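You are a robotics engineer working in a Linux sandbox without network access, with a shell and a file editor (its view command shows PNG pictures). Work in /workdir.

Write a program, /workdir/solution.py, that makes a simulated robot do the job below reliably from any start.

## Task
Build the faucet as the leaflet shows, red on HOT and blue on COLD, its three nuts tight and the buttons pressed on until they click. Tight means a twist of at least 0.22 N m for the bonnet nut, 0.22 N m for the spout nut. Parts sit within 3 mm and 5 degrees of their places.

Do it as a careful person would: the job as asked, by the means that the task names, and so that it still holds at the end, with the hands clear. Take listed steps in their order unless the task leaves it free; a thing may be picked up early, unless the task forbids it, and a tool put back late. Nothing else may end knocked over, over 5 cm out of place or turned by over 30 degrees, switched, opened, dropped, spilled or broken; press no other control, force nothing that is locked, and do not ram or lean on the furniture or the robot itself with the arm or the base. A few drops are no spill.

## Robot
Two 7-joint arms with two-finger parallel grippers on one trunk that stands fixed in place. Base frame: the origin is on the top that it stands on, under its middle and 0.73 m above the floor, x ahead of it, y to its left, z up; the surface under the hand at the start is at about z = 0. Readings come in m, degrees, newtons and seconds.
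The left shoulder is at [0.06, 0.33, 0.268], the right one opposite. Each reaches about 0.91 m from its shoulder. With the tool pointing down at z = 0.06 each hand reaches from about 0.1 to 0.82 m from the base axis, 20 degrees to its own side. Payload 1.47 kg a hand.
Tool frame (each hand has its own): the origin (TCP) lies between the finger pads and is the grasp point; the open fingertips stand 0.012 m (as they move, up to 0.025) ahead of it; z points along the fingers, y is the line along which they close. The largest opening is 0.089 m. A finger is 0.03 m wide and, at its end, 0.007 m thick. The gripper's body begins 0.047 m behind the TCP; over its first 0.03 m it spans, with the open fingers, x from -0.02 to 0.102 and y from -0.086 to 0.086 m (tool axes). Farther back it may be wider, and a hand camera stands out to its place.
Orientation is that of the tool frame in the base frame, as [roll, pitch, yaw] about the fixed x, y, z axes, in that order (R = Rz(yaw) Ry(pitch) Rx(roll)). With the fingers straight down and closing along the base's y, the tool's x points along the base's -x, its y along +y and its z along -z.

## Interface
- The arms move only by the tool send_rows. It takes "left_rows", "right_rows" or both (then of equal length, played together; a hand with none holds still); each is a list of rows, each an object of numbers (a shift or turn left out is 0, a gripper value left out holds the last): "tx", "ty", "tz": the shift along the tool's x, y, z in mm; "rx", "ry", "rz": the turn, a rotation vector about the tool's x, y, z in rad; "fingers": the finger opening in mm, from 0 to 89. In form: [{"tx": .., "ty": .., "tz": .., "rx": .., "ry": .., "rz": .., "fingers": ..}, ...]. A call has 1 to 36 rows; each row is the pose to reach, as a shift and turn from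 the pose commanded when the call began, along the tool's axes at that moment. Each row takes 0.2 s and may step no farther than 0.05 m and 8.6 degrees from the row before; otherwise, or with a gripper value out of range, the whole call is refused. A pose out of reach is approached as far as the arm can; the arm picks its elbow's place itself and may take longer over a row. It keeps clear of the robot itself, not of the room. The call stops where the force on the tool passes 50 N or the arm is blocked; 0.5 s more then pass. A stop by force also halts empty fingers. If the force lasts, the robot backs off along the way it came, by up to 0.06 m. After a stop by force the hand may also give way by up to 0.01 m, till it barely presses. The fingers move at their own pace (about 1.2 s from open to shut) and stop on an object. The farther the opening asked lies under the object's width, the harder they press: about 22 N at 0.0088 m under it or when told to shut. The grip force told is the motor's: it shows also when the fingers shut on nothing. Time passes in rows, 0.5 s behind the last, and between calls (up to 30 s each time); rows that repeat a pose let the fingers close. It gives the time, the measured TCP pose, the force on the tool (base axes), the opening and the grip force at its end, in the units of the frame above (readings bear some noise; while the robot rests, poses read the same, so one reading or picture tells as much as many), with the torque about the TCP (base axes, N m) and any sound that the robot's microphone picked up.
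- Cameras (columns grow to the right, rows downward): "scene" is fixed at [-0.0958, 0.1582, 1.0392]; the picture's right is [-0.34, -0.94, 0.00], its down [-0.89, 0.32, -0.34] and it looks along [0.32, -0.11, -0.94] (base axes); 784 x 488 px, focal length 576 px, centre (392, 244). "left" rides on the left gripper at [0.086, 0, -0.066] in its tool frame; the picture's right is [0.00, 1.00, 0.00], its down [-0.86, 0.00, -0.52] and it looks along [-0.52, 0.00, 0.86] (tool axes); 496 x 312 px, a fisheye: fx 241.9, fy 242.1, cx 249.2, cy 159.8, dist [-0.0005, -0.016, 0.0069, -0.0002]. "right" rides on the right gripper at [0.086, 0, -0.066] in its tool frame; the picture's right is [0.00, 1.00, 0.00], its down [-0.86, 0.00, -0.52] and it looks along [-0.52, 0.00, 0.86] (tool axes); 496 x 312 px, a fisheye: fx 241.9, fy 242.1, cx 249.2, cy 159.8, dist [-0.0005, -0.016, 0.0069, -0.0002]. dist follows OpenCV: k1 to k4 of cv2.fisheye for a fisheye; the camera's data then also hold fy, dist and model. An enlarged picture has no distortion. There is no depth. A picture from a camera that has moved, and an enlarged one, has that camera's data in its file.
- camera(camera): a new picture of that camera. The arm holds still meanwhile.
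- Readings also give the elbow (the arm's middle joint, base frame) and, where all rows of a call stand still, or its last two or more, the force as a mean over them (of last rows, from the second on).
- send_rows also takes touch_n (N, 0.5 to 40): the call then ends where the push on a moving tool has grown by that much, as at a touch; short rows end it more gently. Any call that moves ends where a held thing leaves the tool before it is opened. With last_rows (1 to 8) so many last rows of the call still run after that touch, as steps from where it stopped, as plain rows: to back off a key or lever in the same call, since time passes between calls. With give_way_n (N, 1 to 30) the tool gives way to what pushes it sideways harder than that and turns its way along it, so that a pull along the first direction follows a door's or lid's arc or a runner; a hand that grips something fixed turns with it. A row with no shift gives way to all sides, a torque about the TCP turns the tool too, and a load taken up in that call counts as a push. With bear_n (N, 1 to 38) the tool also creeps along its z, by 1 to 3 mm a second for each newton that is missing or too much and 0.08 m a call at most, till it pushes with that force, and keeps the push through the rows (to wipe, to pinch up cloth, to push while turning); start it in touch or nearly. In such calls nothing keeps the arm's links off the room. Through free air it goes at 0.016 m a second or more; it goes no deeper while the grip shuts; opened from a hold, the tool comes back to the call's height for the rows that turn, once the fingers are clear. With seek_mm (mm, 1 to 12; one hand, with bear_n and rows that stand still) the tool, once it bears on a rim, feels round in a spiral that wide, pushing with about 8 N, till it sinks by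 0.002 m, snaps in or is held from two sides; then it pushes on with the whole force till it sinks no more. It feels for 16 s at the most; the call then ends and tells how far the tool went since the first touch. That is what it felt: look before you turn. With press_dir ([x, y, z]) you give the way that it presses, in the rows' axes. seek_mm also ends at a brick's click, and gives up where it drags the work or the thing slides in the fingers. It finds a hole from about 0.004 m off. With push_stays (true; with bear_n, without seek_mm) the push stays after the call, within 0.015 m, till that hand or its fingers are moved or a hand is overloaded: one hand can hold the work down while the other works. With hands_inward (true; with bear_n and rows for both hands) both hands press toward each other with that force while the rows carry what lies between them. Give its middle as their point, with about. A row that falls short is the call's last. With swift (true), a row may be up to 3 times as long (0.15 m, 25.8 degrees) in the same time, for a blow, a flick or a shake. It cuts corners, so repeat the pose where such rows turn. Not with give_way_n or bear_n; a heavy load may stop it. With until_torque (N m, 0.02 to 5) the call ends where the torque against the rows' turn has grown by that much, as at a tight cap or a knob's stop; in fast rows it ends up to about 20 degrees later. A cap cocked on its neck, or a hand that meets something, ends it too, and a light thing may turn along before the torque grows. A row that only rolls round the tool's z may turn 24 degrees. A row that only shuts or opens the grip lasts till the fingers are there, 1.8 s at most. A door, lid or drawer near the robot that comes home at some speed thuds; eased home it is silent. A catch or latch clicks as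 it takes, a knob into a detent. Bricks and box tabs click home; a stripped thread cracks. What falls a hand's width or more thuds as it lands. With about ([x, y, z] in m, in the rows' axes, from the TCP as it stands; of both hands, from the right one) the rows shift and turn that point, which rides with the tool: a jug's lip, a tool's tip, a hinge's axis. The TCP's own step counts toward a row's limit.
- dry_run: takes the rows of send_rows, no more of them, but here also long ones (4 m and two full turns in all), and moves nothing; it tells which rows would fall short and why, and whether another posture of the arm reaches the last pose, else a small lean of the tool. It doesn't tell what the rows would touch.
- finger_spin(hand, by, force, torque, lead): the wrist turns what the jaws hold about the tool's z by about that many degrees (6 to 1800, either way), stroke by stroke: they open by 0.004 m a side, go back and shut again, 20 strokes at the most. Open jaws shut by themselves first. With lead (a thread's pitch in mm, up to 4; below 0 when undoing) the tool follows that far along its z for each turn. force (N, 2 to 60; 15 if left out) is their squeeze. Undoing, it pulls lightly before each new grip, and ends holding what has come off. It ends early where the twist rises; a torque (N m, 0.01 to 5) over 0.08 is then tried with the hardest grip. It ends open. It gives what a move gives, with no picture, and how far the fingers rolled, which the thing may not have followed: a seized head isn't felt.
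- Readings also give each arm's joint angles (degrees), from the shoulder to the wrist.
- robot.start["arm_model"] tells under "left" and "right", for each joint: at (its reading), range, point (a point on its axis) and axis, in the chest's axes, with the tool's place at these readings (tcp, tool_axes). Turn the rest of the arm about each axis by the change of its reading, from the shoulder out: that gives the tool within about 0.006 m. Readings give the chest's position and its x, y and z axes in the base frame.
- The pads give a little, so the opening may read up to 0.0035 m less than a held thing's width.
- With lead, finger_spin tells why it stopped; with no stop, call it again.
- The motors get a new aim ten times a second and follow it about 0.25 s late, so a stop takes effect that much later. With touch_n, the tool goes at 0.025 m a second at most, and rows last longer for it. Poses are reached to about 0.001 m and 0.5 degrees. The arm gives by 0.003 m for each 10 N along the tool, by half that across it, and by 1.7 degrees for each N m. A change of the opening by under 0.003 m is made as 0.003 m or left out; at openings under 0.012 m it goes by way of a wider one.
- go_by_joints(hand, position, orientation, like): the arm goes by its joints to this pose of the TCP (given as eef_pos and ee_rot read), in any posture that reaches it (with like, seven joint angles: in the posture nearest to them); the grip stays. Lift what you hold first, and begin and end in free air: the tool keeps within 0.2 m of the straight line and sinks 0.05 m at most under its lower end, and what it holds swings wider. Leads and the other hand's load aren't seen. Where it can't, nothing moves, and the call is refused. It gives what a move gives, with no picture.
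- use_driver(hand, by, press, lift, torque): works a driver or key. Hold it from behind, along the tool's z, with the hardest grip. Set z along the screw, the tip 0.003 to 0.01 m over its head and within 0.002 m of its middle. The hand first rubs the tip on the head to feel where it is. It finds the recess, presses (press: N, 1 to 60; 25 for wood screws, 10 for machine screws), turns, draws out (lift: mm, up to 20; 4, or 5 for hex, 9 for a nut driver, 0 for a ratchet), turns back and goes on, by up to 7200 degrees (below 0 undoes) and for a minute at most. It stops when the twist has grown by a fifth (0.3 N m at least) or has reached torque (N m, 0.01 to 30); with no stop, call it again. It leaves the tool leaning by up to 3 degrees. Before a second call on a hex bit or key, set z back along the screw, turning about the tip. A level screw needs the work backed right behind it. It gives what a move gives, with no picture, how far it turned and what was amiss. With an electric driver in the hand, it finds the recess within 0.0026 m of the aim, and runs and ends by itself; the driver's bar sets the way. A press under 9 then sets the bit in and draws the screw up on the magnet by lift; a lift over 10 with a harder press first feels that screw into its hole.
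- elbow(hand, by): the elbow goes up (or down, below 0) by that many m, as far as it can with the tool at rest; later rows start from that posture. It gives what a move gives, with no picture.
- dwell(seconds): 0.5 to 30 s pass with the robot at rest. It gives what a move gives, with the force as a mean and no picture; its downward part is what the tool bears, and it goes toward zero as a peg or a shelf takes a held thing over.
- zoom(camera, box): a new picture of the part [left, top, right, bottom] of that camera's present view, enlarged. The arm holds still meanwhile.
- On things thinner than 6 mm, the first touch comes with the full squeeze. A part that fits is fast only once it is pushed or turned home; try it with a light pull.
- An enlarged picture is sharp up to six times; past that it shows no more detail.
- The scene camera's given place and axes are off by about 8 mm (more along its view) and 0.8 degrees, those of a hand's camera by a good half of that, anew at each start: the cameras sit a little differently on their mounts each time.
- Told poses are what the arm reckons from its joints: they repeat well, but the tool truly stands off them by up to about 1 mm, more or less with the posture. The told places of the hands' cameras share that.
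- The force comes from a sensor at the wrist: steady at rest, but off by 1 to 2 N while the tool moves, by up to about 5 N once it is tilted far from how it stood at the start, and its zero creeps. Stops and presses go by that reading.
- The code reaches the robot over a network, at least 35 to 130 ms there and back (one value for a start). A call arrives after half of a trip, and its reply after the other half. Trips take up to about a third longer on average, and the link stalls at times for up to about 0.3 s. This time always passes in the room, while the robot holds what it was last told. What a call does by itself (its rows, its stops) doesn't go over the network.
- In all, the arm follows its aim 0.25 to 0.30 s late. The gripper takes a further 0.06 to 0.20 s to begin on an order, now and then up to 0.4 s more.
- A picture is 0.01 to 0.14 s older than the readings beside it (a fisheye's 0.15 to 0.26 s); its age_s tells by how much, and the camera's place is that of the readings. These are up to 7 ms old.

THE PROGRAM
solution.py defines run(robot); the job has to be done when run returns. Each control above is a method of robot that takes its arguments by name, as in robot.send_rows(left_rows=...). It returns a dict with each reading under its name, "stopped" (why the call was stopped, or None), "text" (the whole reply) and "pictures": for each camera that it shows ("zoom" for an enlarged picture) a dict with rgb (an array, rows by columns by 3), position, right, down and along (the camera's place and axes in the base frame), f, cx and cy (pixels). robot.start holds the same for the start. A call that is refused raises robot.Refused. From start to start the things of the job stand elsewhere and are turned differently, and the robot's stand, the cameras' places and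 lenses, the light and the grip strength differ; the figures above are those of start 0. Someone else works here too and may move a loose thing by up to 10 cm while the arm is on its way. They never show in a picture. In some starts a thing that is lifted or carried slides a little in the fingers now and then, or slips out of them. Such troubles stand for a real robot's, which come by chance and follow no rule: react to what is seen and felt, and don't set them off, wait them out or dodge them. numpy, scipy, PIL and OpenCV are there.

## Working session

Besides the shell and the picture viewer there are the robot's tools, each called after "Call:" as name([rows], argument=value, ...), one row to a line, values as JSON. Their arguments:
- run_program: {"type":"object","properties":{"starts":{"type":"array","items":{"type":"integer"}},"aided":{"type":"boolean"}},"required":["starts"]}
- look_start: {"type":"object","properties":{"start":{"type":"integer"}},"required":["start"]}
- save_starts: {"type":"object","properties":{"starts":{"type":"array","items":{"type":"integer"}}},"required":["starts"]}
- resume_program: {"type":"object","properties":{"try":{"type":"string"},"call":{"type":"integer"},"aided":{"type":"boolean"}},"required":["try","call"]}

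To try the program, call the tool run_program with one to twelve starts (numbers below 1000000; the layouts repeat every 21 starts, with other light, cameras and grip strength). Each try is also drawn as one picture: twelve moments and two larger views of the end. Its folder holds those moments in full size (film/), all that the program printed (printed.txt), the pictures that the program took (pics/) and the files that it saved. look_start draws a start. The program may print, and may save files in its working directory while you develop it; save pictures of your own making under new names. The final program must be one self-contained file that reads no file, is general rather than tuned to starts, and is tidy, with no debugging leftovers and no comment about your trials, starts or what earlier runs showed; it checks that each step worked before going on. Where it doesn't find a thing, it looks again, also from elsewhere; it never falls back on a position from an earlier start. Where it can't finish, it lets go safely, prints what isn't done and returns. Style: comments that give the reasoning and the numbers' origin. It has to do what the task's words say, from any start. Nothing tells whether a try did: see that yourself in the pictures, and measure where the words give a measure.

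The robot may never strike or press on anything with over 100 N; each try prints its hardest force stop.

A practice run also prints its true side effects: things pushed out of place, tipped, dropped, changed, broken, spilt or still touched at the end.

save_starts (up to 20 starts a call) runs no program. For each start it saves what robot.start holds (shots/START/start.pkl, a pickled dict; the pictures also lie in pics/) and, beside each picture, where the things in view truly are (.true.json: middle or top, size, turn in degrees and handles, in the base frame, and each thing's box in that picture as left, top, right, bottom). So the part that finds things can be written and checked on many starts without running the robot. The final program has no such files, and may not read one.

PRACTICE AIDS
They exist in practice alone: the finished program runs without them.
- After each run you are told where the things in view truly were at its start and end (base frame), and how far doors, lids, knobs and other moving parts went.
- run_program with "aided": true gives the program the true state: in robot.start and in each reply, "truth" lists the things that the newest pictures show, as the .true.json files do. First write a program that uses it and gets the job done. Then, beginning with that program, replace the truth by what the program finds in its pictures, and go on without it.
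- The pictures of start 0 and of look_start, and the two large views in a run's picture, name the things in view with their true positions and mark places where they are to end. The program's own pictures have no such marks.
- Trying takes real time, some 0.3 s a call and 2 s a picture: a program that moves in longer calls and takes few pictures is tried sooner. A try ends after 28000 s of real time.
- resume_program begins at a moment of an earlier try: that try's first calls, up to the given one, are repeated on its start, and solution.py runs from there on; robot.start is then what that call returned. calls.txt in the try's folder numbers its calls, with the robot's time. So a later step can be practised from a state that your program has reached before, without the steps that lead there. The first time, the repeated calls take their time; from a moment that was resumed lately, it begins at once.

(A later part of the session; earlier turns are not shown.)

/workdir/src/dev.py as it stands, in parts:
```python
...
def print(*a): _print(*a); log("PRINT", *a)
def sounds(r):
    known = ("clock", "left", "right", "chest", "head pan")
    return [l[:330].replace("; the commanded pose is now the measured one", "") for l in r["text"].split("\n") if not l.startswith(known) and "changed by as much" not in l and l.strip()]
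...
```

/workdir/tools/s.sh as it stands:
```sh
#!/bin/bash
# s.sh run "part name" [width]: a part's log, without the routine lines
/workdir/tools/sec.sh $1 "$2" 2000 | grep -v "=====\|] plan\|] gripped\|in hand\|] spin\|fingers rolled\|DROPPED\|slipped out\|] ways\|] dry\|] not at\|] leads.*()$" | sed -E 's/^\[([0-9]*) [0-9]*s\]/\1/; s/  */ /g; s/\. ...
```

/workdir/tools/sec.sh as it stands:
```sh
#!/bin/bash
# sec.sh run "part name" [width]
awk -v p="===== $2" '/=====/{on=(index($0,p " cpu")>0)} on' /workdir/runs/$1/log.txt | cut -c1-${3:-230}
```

```bash
cd /workdir; sed -i 's/\\|] not at/\\|] not at\\|reply (stops so far: [0-9]*, the hardest at [0-9]* N)/' tools/s.sh; sed -i 's/known = ("clock"/known = ("stops so far", "clock"/' src/dev.py; grep -h "\] ways" runs/036_start1/log.txt | sed -n '1,200p' | awk '/^\[(592|615|647|726|863|978|1225) /'; tools/sec.sh 036_start1 "cold shroud" 330 | grep "dry\|unw" | head -12;  for p in "036_start3|spout" "036_start3|cold handle" "036_start4|cold seal"; do echo "--- $p"; tools/sec.sh "${p%|*}" "${p#*|}" 300 | grep -v "stops so far\|leads\|ways" | head -22; done
```

```text
[592 916s] ways ((0.95 1) (0.95 1) (0.89 180))
[615 945s] ways ((0.91 1) (0.91 1) (0.89 179))
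[647 993s] ways ((0.53 150) (0.56 151) (0.44 29))
[726 1279s] ways ((0.84 1) (0.84 1) (0.33 179))
[863 1744s] ways ((0.82 179) (0.82 179) (0.51 1))
[978 1895s] ways ((0.71 1) (0.70 2) (0.55 177))
[1225 2397s] ways ((0.91 0) (0.91 0) (0.31 179))
[864 1744s] dry right hand would fall short: row 25, 26, 27, 28, 29, 30, 31, 32 (row 25: joint 2, 7 at its end (1 is at the shoulder); short by 0.001 m and 30.0 degrees; another posture of the arm reaches the last pose) [ 76.5 -96.6 -75.9 158.9 -61.2  92.1 -62.2] (([ 292.2 -257.   108.1] 112.76 19.31 0.00) ([ 295.3 -247.8  109.2
[875 1769s] dry right hand would fall short: row 19, 20, 21, 22, 23, 24, 25 (row 19: the arm would meet the other arm; short by 0.007 m and 2.0 degrees; no clear posture reaches the last pose from here) [ 54.2 -69.2 -49.2  98.9 -57.9 123.1 -39.2] (([ 287.8 -666.5  375.6] 33.91 3.39 -1.96) ([ 362.2 -579.3  358.2] 49.57 16.94 -9.7
[876 1769s] dry right hand would fall short: row 14, 15, 16, 17, 18 (row 14: the arm would meet the other arm; short by 0.025 m and 4.0 degrees; no clear posture reaches the last pose from here) [ 54.2 -69.2 -49.2  98.9 -57.9 123.1 -39.2] (([ 297.3 -657.9  373.7] 30.00 2.81 4.87) ([ 390.5 -525.3  348.7] 30.00 14.06 24.36) ([ 420
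[877 1769s] dry right hand would fall short: row 18, 19, 20, 21, 22, 23 (row 18: the arm would meet the other arm; short by 0.027 m and 6.0 degrees; no clear posture reaches the last pose from here) [ 54.2 -69.2 -49.2  98.9 -57.9 123.1 -39.2] (([ 289.9 -664.7  375.2] 33.57 4.14 -1.11) ([ 369.2 -567.8  356.2] 47.86 20.70 -5.55) (
[878 1769s] dry right hand would fall short: row 14, 15, 16, 17, 18 (row 14: the arm would meet the other arm; short by 0.006 m and 1.0 degrees; no clear posture reaches the last pose from here) [ 54.2 -69.2 -49.2  98.9 -57.9 123.1 -39.2] (([ 297.3 -657.9  373.7] 29.06 1.46 5.43) ([ 390.5 -525.2  348.7] 25.31 7.28 27.17) ([ 420.
[879 1769s] dry right hand would fall short: row 21, 22, 23, 24, 25, 26, 27 (row 21: the arm would meet the other arm; short by 0.01 m and 2.0 degrees; no clear posture reaches the last pose from here) [ 54.2 -69.2 -49.2  98.9 -57.9 123.1 -39.2] (([ 286. -668.  376.] 34.20 2.55 -2.55) ([ 356.1 -588.8  360. ] 51.00 12.73 -12.73) 
[880 1769s] dry right hand would fall short: row 14, 15, 16, 17, 18 (row 14: the arm would meet the other arm; short by 0.033 m and 5.0 degrees; no clear posture reaches the last pose from here) [ 54.2 -69.2 -49.2  98.9 -57.9 123.1 -39.2] (([ 297.3 -658.   373.7] 30.94 3.98 3.98) ([ 390.6 -525.3  348.7] 34.69 19.89 19.89) ([ 420
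[881 1769s] dry right hand would fall short: row 23, 24, 25, 26, 27, 28, 29 (row 23: the arm would meet the other arm; short by 0.005 m and 1.0 degrees; no clear posture reaches the last pose from here) [ 54.2 -69.2 -49.2  98.9 -57.9 123.1 -39.2] (([ 284.5 -669.4  376.3] 34.44 1.67 -2.89) ([ 350.6 -596.8  361.4] 52.22 8.33 -14.4
[882 1769s] dry right hand would fall short: row 14, 15, 16, 17, 18 (row 14: the arm would meet the other arm; short by 0.034 m and 6.0 degrees; no clear posture reaches the last pose from here) [ 54.2 -69.2 -49.2  98.9 -57.9 123.1 -39.2] (([ 297.3 -658.   373.7] 31.88 4.87 2.81) ([ 390.6 -525.3  348.7] 39.38 24.36 14.06) ([ 420
[897 1787s] dry right hand would fall short: row 12, 13, 14, 15, 16, 17, 18 (row 12: the arm would meet the other arm; short by 0.006 m and 1.0 degrees; no clear posture reaches the last pose from here; it does with the tool turned by [-15.0, 0.0, 26.0] degrees about the base axes) [ 54.2 -69.2 -49.2  98.9 -57.9 123.1 -39.2] (([
[898 1787s] dry right hand would fall short: row 15, 16, 17, 18, 19, 20, 21, 22, 23, 24, 25 (row 15: the arm would meet the other arm; short by 0.028 m and 6.0 degrees; no clear posture reaches the last pose from here; it does with the tool turned by [-15.0, 0.0, 26.0] degrees about the base axes) [ 54.2 -69.2 -49.2  98.9 -57.9 
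[899 1787s] dry right hand would fall short: row 13, 14, 15, 16, 17, 18 (row 13: the arm would meet the other arm; short by 0.017 m and 3.0 degrees; no clear posture reaches the last pose from here; it does with the tool turned by [-8.0, 0.0, 29.0] degrees about the base axes) [ 54.2 -69.2 -49.2  98.9 -57.9 123.1 -39.2] (([ 297.
--- 036_start3|spout
[631 1143s] ===== spout cpu 181.11
[634 1148s] plan spout left ([379.6 356.9 154.4] 15.10 0.00 0.00) end 0 pitch 0.00
[637 1152s] look spout 0.65 [464.2 380.4  14.5] off [1.5 1.1 0. ] yaw -167.57 -164.90
[640 1158s] gripped spout 17.60 25.40 [ 0.7 -0.4  0.8]
[642 1159s] dry left hand would fall short: row 17, 18, 19, 20, 21 (row 17: joint 6, 7 at its end (1 is at the shoulder); short by 0.021 m and 0.0 degrees; another posture of the arm reaches the last pose) [  56.5   26.4  -76.6  129.  -145.5  -50.   149.9] (([380.2 361.9 110.8] 12.43 0.00 0.00) ([40
[643 1159s] dry left hand would fall short: row 17, 18, 19, 20, 21 (row 17: joint 6, 7 at its end (1 is at the shoulder); short by 0.021 m and 0.0 degrees; another posture of the arm reaches the last pose) [  56.5   26.4  -76.6  129.  -145.5  -50.   149.9] (([380.2 361.9 110.8] 12.43 0.00 0.00) ([40
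[644 1159s] dry left hand would fall short: row 16, 17, 18, 19, 20 (row 16: joint 6, 7 at its end (1 is at the shoulder); short by 0.021 m and 0.0 degrees; another posture of the arm reaches the last pose) [  56.5   26.4  -76.6  129.  -145.5  -50.   149.9] (([380.2 361.9 142.3] 12.43 0.00 0.00) ([40
[644 1159s] unwind left [  56.5   26.4  -76.6  129.  -145.5  -50.   149.9]
[646 1162s] PRINT Trouble with the spout: it found no way there; nothing moved
[646 1162s] ===== spout cpu 181.48
[650 1172s] set down spout [242.  -72.6  -0.1] [ 0.   0.4 -1.6]
[653 1174s] plan spout left ([199.6   1.8 140.3] -60.30 -0.20 0.00) end 0 pitch 0.00
[656 1176s] look spout 0.73 [240.6 -73.3   0.1] off [-1.4 -0.7  0. ] yaw 120.33 119.70
[659 1182s] gripped spout 0.00 21.00 [0.2 0.  1. ]
[661 1184s] PRINT Trouble with the spout: the fingers did not close on it
[661 1184s] ===== spout cpu 182.04
[662 1184s] plan spout left ([197.3   0.6 140.3] -59.67 -0.20 0.00) end 0 pitch 0.00
[665 1186s] look spout 0.72 [240.9 -74.2   0.2] off [ 0.4 -0.9  0.2] yaw 120.23 120.33
[668 1192s] gripped spout 0.00 20.80 [ 0.3 -0.2  2. ]
[670 1194s] PRINT Trouble with the spout: the fingers did not close on it
[670 1194s] ===== spout cpu 182.25
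[671 1194s] plan spout left ([197.8  -0.2 140.3] -59.77 -0.20 0.00) end 0 pitch 0.00
--- 036_start3|cold handle
[765 1344s] ===== cold handle cpu 197.65
[766 1344s] plan cold handle left ([447.3  70.  105. ] 6.23 0.00 0.00) end 0 pitch 0.00
[769 1349s] look cold handle 0.69 [448.3  71.3  -0.1] off [ 1.   1.3 -0.1] yaw 53.95 51.23
[772 1355s] gripped cold handle 44.00 25.50 [0.  0.1 0.3]
[774 1356s] dry left hand would fall short: row 11, 12, 13, 14 (row 11: joint 6, 7 at its end (1 is at the shoulder); short by 0.03 m and 6.0 degrees; another posture of the arm reaches the last pose) [  75.5   65.   -73.4   96.5 -114.2  -72.3  175.5] (([448.3  71.3  82.6] 8.95 0.00 0.00) ([433.   -
[775 1356s] dry left hand would fall short: row 11, 12, 13, 14 (row 11: joint 6, 7 at its end (1 is at the shoulder); short by 0.03 m and 6.0 degrees; another posture of the arm reaches the last pose) [  75.5   65.   -73.4   96.5 -114.2  -72.3  175.5] (([448.3  71.3  82.6] 8.95 0.00 0.00) ([433.   -
[776 1356s] dry left hand would fall short: row 12, 13, 14, 15 (row 12: joint 6, 7 at its end (1 is at the shoulder); short by 0.03 m and 6.0 degrees; another posture of the arm reaches the last pose) [  75.5   65.   -73.4   96.5 -114.2  -72.3  175.5] (([448.3  71.3  87.1] 8.95 0.00 0.00) ([444.7  4
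[776 1356s] unwind left [  75.5   65.   -73.4   96.5 -114.2  -72.3  175.5]
[777 1361s] PRINT Trouble with the cold handle: the arm cannot rise
[777 1361s] ===== cold handle cpu 198.24
[781 1367s] set down cold handle [400.2 199.6  -0.2] [-0.2 -0.4  0.5]
[784 1370s] plan cold handle left ([400.2 199.6 105. ] -45.30 0.00 -0.00) end 0 pitch 0.00
[787 1372s] look cold handle 0.69 [400.  198.1  -0.1] off [-0.1 -1.5 -0.1] yaw 0.35 -0.30
[790 1377s] gripped cold handle 44.00 25.20 [-0.3  0.1  0.5]
[792 1379s] dry left hand would fall short: row 16, 17, 18 (row 16: joint 6, 7 at its end (1 is at the shoulder); short by 0.031 m and 0.0 degrees; another posture of the arm reaches the last pose) [  77.    52.8  -78.5  125.1 -117.3  -61.5   98. ] (([403.5 187.4  91.8] -44.66 0.00 -0.00) ([416.8 13
[793 1379s] dry left hand would fall short: row 18, 19, 20 (row 18: joint 6, 7 at its end (1 is at the shoulder); short by 0.031 m and 0.0 degrees; another posture of the arm reaches the last pose) [  77.    52.8  -78.5  125.1 -117.3  -61.5   98. ] (([400.  198.1  87.1] -44.65 0.00 -0.00) ([406.9 17
[793 1379s] unwind left [  77.    52.8  -78.5  125.1 -117.3  -61.5   98. ]
[795 1384s] PRINT Trouble with the cold handle: it found no way there; nothing moved
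[795 1384s] ===== cold handle cpu 199.10
[799 1392s] set down cold handle [400.1 200.2   0.1] [0.  0.  0.9]
[802 1395s] plan cold handle left ([400.2 200.3 105. ] -45.10 0.10 -0.20) end 0 pitch 0.00
[805 1396s] look cold handle 0.69 [400.1 200.3  -0. ] off [-0.   0.1 -0.2] yaw -0.21 -0.10
--- 036_start4|cold seal
[247 362s] ===== cold seal cpu 99.33
[248 362s] plan cold seal left ([ 195.7 -206.7  105. ] -165.00 16.00 0.00) end 0 pitch 16.00
[251 366s] look cold seal 0.76 [ 193.1 -207.9    0.1] off [ 0.9 -0.3  0.1] yaw 0.00 0.00
[254 370s] gripped cold seal 16.60 26.40 [0.2 0.3 0.5]
[257 372s] FORCED cold seal 1 11 [ 192.8 -208.    50.2]
[258 374s] DROPPED cold seal [ 193.  -208.1   69.4] ([ 192.5 -208.3  103.7] -164.91 15.80 -0.10)
[259 377s] PRINT Trouble with the cold seal: it slipped out of the fingers
[259 377s] ===== cold seal cpu 99.96
[260 377s] dry left hand would fall short: row 1, 2, 3, 4, 5, 6, 7, 8, 9, 10, 11, 12, 13, 14 (row 1: the arm would meet the other arm; short by 0.045 m and 0.0 degrees; another posture of the arm reaches the last pose) [ 10.   78.9  90.5 101.1 -66.   79.3 -55.3] (([ 192.5 -208.3  149.7] -164.91 15.8
[261 377s] dry left hand would fall short: row 1, 2, 3, 4, 5, 6, 7, 8, 9, 10, 11, 12, 13, 14 (row 1: the arm would meet the other arm; short by 0.045 m and 0.0 degrees; another posture of the arm reaches the last pose) [ 10.   78.9  90.5 101.1 -66.   79.3 -55.3] (([ 192.5 -208.3  149.7] -164.91 15.8
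[261 377s] unwind left [ 10.   78.9  90.5 101.1 -66.   79.3 -55.3]
[262 378s] PRINT Trouble with the cold seal: the arm cannot rise
[262 378s] ===== cold seal cpu 100.05
[263 378s] dry left hand would fall short: row 1, 2, 3, 4, 5, 6, 7, 8, 9, 10, 11, 12, 13, 14 (row 1: the arm would meet the other arm; short by 0.046 m and 0.0 degrees; another posture of the arm reaches the last pose) [  9.7  78.7  90.7 101.2 -65.8  79.4 -55.3] (([ 192.7 -207.   151.5] -164.91 15.8
[264 378s] dry left hand would fall short: row 1, 2, 3, 4, 5, 6, 7, 8, 9, 10, 11, 12, 13, 14 (row 1: the arm would meet the other arm; short by 0.046 m and 0.0 degrees; another posture of the arm reaches the last pose) [  9.7  78.7  90.7 101.2 -65.8  79.4 -55.3] (([ 192.7 -207.   151.5] -164.91 15.8
[264 378s] unwind left [  9.7  78.7  90.7 101.2 -65.8  79.4 -55.3]
[265 379s] PRINT Trouble with the cold seal: the arm cannot rise
[265 379s] ===== cold seal cpu 100.13
[266 379s] dry left hand would fall short: row 1, 2, 3, 4, 5, 6, 7, 8, 9, 10, 11, 12, 13, 14 (row 1: the arm would meet the other arm; short by 0.046 m and 0.0 degrees; another posture of the arm reaches the last pose) [  9.7  78.8  90.7 101.2 -65.8  79.4 -55.3] (([ 192.8 -207.   151.4] -164.81 15.8
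[267 379s] dry left hand would fall short: row 1, 2, 3, 4, 5, 6, 7, 8, 9, 10, 11, 12, 13, 14 (row 1: the arm would meet the other arm; short by 0.046 m and 0.0 degrees; another posture of the arm reaches the last pose) [  9.7  78.8  90.7 101.2 -65.8  79.4 -55.3] (([ 192.8 -207.   151.4] -164.81 15.8
[267 379s] unwind left [  9.7  78.8  90.7 101.2 -65.8  79.4 -55.3]
[268 380s] PRINT Trouble with the cold seal: the arm cannot rise
```

```bash
cd /workdir; cat tools/fk.py | head -40; python3 -c "
import pickle;s=pickle.load(open('shots/0/start.pkl','rb'))
for n in ('left','right'):
  m=s['arm_model'][n]
  print(n,{k:v for k,v in m.items() if k!='joints'} if isinstance(m,dict) else '')
  for j in m['joints']: print(j)
"; sed -n '595,600p;628,636p' runs/036_start3/calls.txt | cut -c1-200; tools/sec.sh 036_start3 "cold bonnet nut" 260 | grep -v "stops so far\|leads\|ways\|inspect\|not at" | cut -c1-260 | tail -32 | sed -E 's/(dry [a-z]*) hand would fall short: [^(]*/\1 /'
```

```text
S=pickle.load(open('/workdir/shots/0/start.pkl','rb'))
def fk(name,q):
    M=S['arm_model'][name]; R=np.eye(3); t=np.zeros(3); pts=[]
    for at,p,ax,a in zip(M['at'],M['point'],M['axis'],q):
        p=1000*np.array(p); pts.append(R@p+t+[0,0,268]); r=turn(np.radians(a-at)*unit(np.array(ax)))
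        t=t+R@(p-r@p); R=R@r
    return np.array(pts), R@(1000*np.array(M['tcp']))+t+[0,0,268]
left {'at': [68.32, -33.09, -27.14, 114.9, -14.42, 95.04, -136.21], 'range': [[-175.0, 175.0], [-116.0, 118.0], [-175.0, 175.0], [-3.0, 181.0], [-175.0, 175.0], [-95.0, 178.0], [-175.0, 175.0]], 'point': [[0.06, 0.33, 0.0], [0.06, 0.33, 0.0], [0.0009, 0.4787, 0.2455], [0.0376, 0.4511, 0.271], [0.2926, 0.2336, 0.3759], [0.2926, 0.2336, 0.3759], [0.3474, 0.181, 0.2789]], 'axis': [[0.0, 0.0, -1.0], [0.9293, 0.3694, 0.0], [0.2017, -0.5074, -0.8378], [0.6858, 0.6838, -0.249], [-0.7192, 0.6892, -0.088], [0.692, 0.7219, -0.001], [0.0007, 0.0008, 1.0]], 'slides': [False, False, False, False, False, False, False], 'tcp': [0.3473, 0.1809, 0.1291], 'tool_axes': [[-1.0, 0.0, 0.0007], [0.0, 1.0, -0.0008], [-0.0007, -0.0008, -1.0]]}
595 985.2 s dry_run
596 985.3 s dry_run
597 985.4 s dry_run
598 985.6 s dry_run
599 985.7 s dry_run
600 985.8 s dry_run
628 1141.5 s finger_spin
629 1141.6 s dry_run
630 1142.8 s send_rows
631 1142.9 s zoom
632 1143.3 s dry_run
633 1148.5 s send_rows
634 1148.6 s dry_run
635 1148.7 s dry_run
636 1151.7 s send_rows
[509 852s] PRINT Trouble with the cold bonnet nut: it slipped out of the fingers
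[509 852s] ===== cold bonnet nut cpu 156.88
[550 924s] slide cold bonnet nut right ([267.7 281.8  45.5] 120 34 0.00) [ 31.8 -31.8   0. ]
[553 932s] look cold bonnet nut 0.83 [267.5 282.7  17.6] off [ 0.4 -0.1  0.6] yaw 0.00 0.00
[557 941s] slid 10.00 [ 39. -39.  -5.] [-0.4 -1.  -0.7]
[560 943s] plan cold bonnet nut right ([299.4 250.8 105. ] 30.00 0.00 0.00) end 1 pitch 0.00
[563 948s] look cold bonnet nut 0.82 [300.7 253.8  17.7] off [1.3 3.  0.7] yaw 0.00 0.00
[566 953s] gripped cold bonnet nut 38.70 25.80 [-0.2 -0.4 -0.2]
[568 955s] dry left (row 15: the arm would meet the other arm; short by 0.02 m and 3.0 degrees; no clear posture reaches the last pose from here; it does with the tool turned by [-8.0, 0.0, -29.0] degrees about the
[569 955s] dry left (row 18: the arm would meet the other arm; short by 0.027 m and 6.0 degrees; no clear posture reaches the last pose from here) [-103.4   87.4  149.4   95.9  -75.3  148.   -27.7] (([2
[570 955s] dry left (row 15: the arm would meet the other arm; short by 0.015 m and 2.0 degrees; no clear posture reaches the last pose from here; it does with the tool turned by [-15.0, 0.0, -26.0] degrees about t
[571 955s] dry left (row 16: the arm would meet the other arm; short by 0.019 m and 4.0 degrees; no clear posture reaches the last pose from here; it does with the tool turned by [-15.0, 0.0, -26.0] deg
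[572 955s] dry left (row 14: the arm would meet the other arm; short by 0.007 m and 1.0 degrees; no clear posture reaches the last pose from here) [-103.4   87.4  149.4   95.9  -75.3  148.   -27.7] (([295.6 659
[573 955s] dry left (row 19: the arm would meet the other arm; short by 0.006 m and 1.0 degrees; no clear posture reaches the last pose from here) [-103.4   87.4  149.4   95.9  -75.3  148.   -27.7] 
[574 955s] dry left (row 14: the arm would meet the other arm; short by 0.034 m and 6.0 degrees; no clear posture reaches the last pose from here) [-103.4   87.4  149.4   95.9  -75.3  148.   -27.7] (([295.6 659
[575 955s] dry left (row 21: the arm would meet the other arm; short by 0.005 m and 1.0 degrees; no clear posture reaches the last pose from here) [-103.4   87.4  149.4   95.9  -75.3  148.   -27.7] 
[575 955s] PRINT Trouble with the cold bonnet nut: no hand can get there
[575 955s] ===== cold bonnet nut cpu 178.76
[579 962s] set down cold bonnet nut [325.2 225.7  16.9] [ 0.  -0.4 -0.6]
[585 974s] plan cold bonnet nut left ([325.2 225.7 105. ] -15.00 -0.03 -0.10) end 1 pitch 0.00
[588 978s] look cold bonnet nut 0.48 [326.2 224.3  17.2] off [ 1.  -1.4  0.2] yaw -60.00 -60.00
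[591 983s] gripped cold bonnet nut 38.10 25.80 [-0.1  0.2  0.5]
[601 985s] meet cold bonnet nut ([330.  24. 280.] -120.00 77.94 45.00) ([330.  -14.1 280.1] 30.00 45.00 77.94) 0 8
[609 1001s] met cold bonnet nut 0.65 off [-1.6 -2.8 -0.8] 0.96 TRUE shift [3.1 1.  0.8] tilt 90
[612 1007s] felt 0.63 10.50 [-1.1 -2.1 -0.7] [ 0.1  0.  -0.5]
[613 1009s] gripped cold bonnet nut 38.10 25.50 [-1.6 -1.7 -0.4]
[614 1010s] passed [-1.6 -1.7 -0.4] [ 0.  -0.2  0.2]
[621 1024s] in hand cold bonnet nut 0.65 shift [ 0.3 -0.6  0.5] gap 38.10 TRUE shift [ 0.1  0.5 -0.2] tilt 1
[623 1032s] lowered cold bonnet nut [ -0.1   0.3 107.4] force [-0.6 -1.3 -0.6] (45.10 -0.00 0.10) TRUE shift [-0.7  1.2  0.9] tilt 0
[627 1103s] spin ([ 359.7 -151.3  129.8] -165.30 -0.10 -0.80) 102.73 57.30 (0.13 0.01 -0.01)
[628 1142s] spin ([ 359.8 -150.6  128.2] -93.20 -0.60 0.30) 101.13 57.30 (0.07 0.04 -0.01)
[631 1143s] on post cold bonnet nut 0.61 [ 0.4 -0.6  0.4] best (0.61 [ 360.1 -151.6  101.7]) yaw -179.90 (([ 360. -152.  109.] 101.00 42.00 0) ([360.  52. 109.] 101.00 -86.00 0))Traceback (most recent call last):
  File "<string>", line 6, in <module>
    for j in m['joints']: print(j)
             ~^^^^^^^^^^
KeyError: 'joints'
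```

```bash
cd /workdir && wc -l src/*.py && ls tools runs 2>/dev/null | head -80
```

```text
    64 src/00_head.py
   367 src/10_vision.py
   160 src/20_kit.py
   100 src/30_room.py
    96 src/35_holds.py
   235 src/40_arm.py
   237 src/45_bench.py
    54 src/50_move.py
   185 src/55_look.py
   264 src/60_handle.py
   219 src/70_job.py
    11 src/90_run.py
    86 src/dev.py
    30 src/dev_drop.py
     3 src/dev_run.py
    23 src/dev_survey.py
    40 src/dev_x.py
  2174 total
runs:
002_start1
003_start0
004_start0
005_start0
006_start0
007_start13
008_start0
009_start0
010_start0
011_start0
012_start0
013_start0
014_start0
015_start0
016_start0
017_start0
018_start0
019_start0
020_start0
021_start0
022_start0
023_start0
023_start1
023_start2
023_start4
024_start11
024_start13
024_start15
024_start17
024_start3
024_start5
024_start7
024_start9
025_start0
025_start3
025_start4
025_start9
026_start0
027_start0
027_start3
027_start4
027_start9
028_start11
028_start13
028_start15
028_start2
028_start3
028_start7
029_start3
030_start3
031_start21
031_start22
031_start23
031_start26
031_start27
031_start29
032_start26
033_start26
034_start26
035_start22
035_start29
035_start5
035_start6
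036_start1
036_start2
036_start3
036_start4

tools:
an1.py
an2.py
an3.py
an4.py
an5.py
an6.py
build.sh
devlib.py
fk.py
geo.py
```

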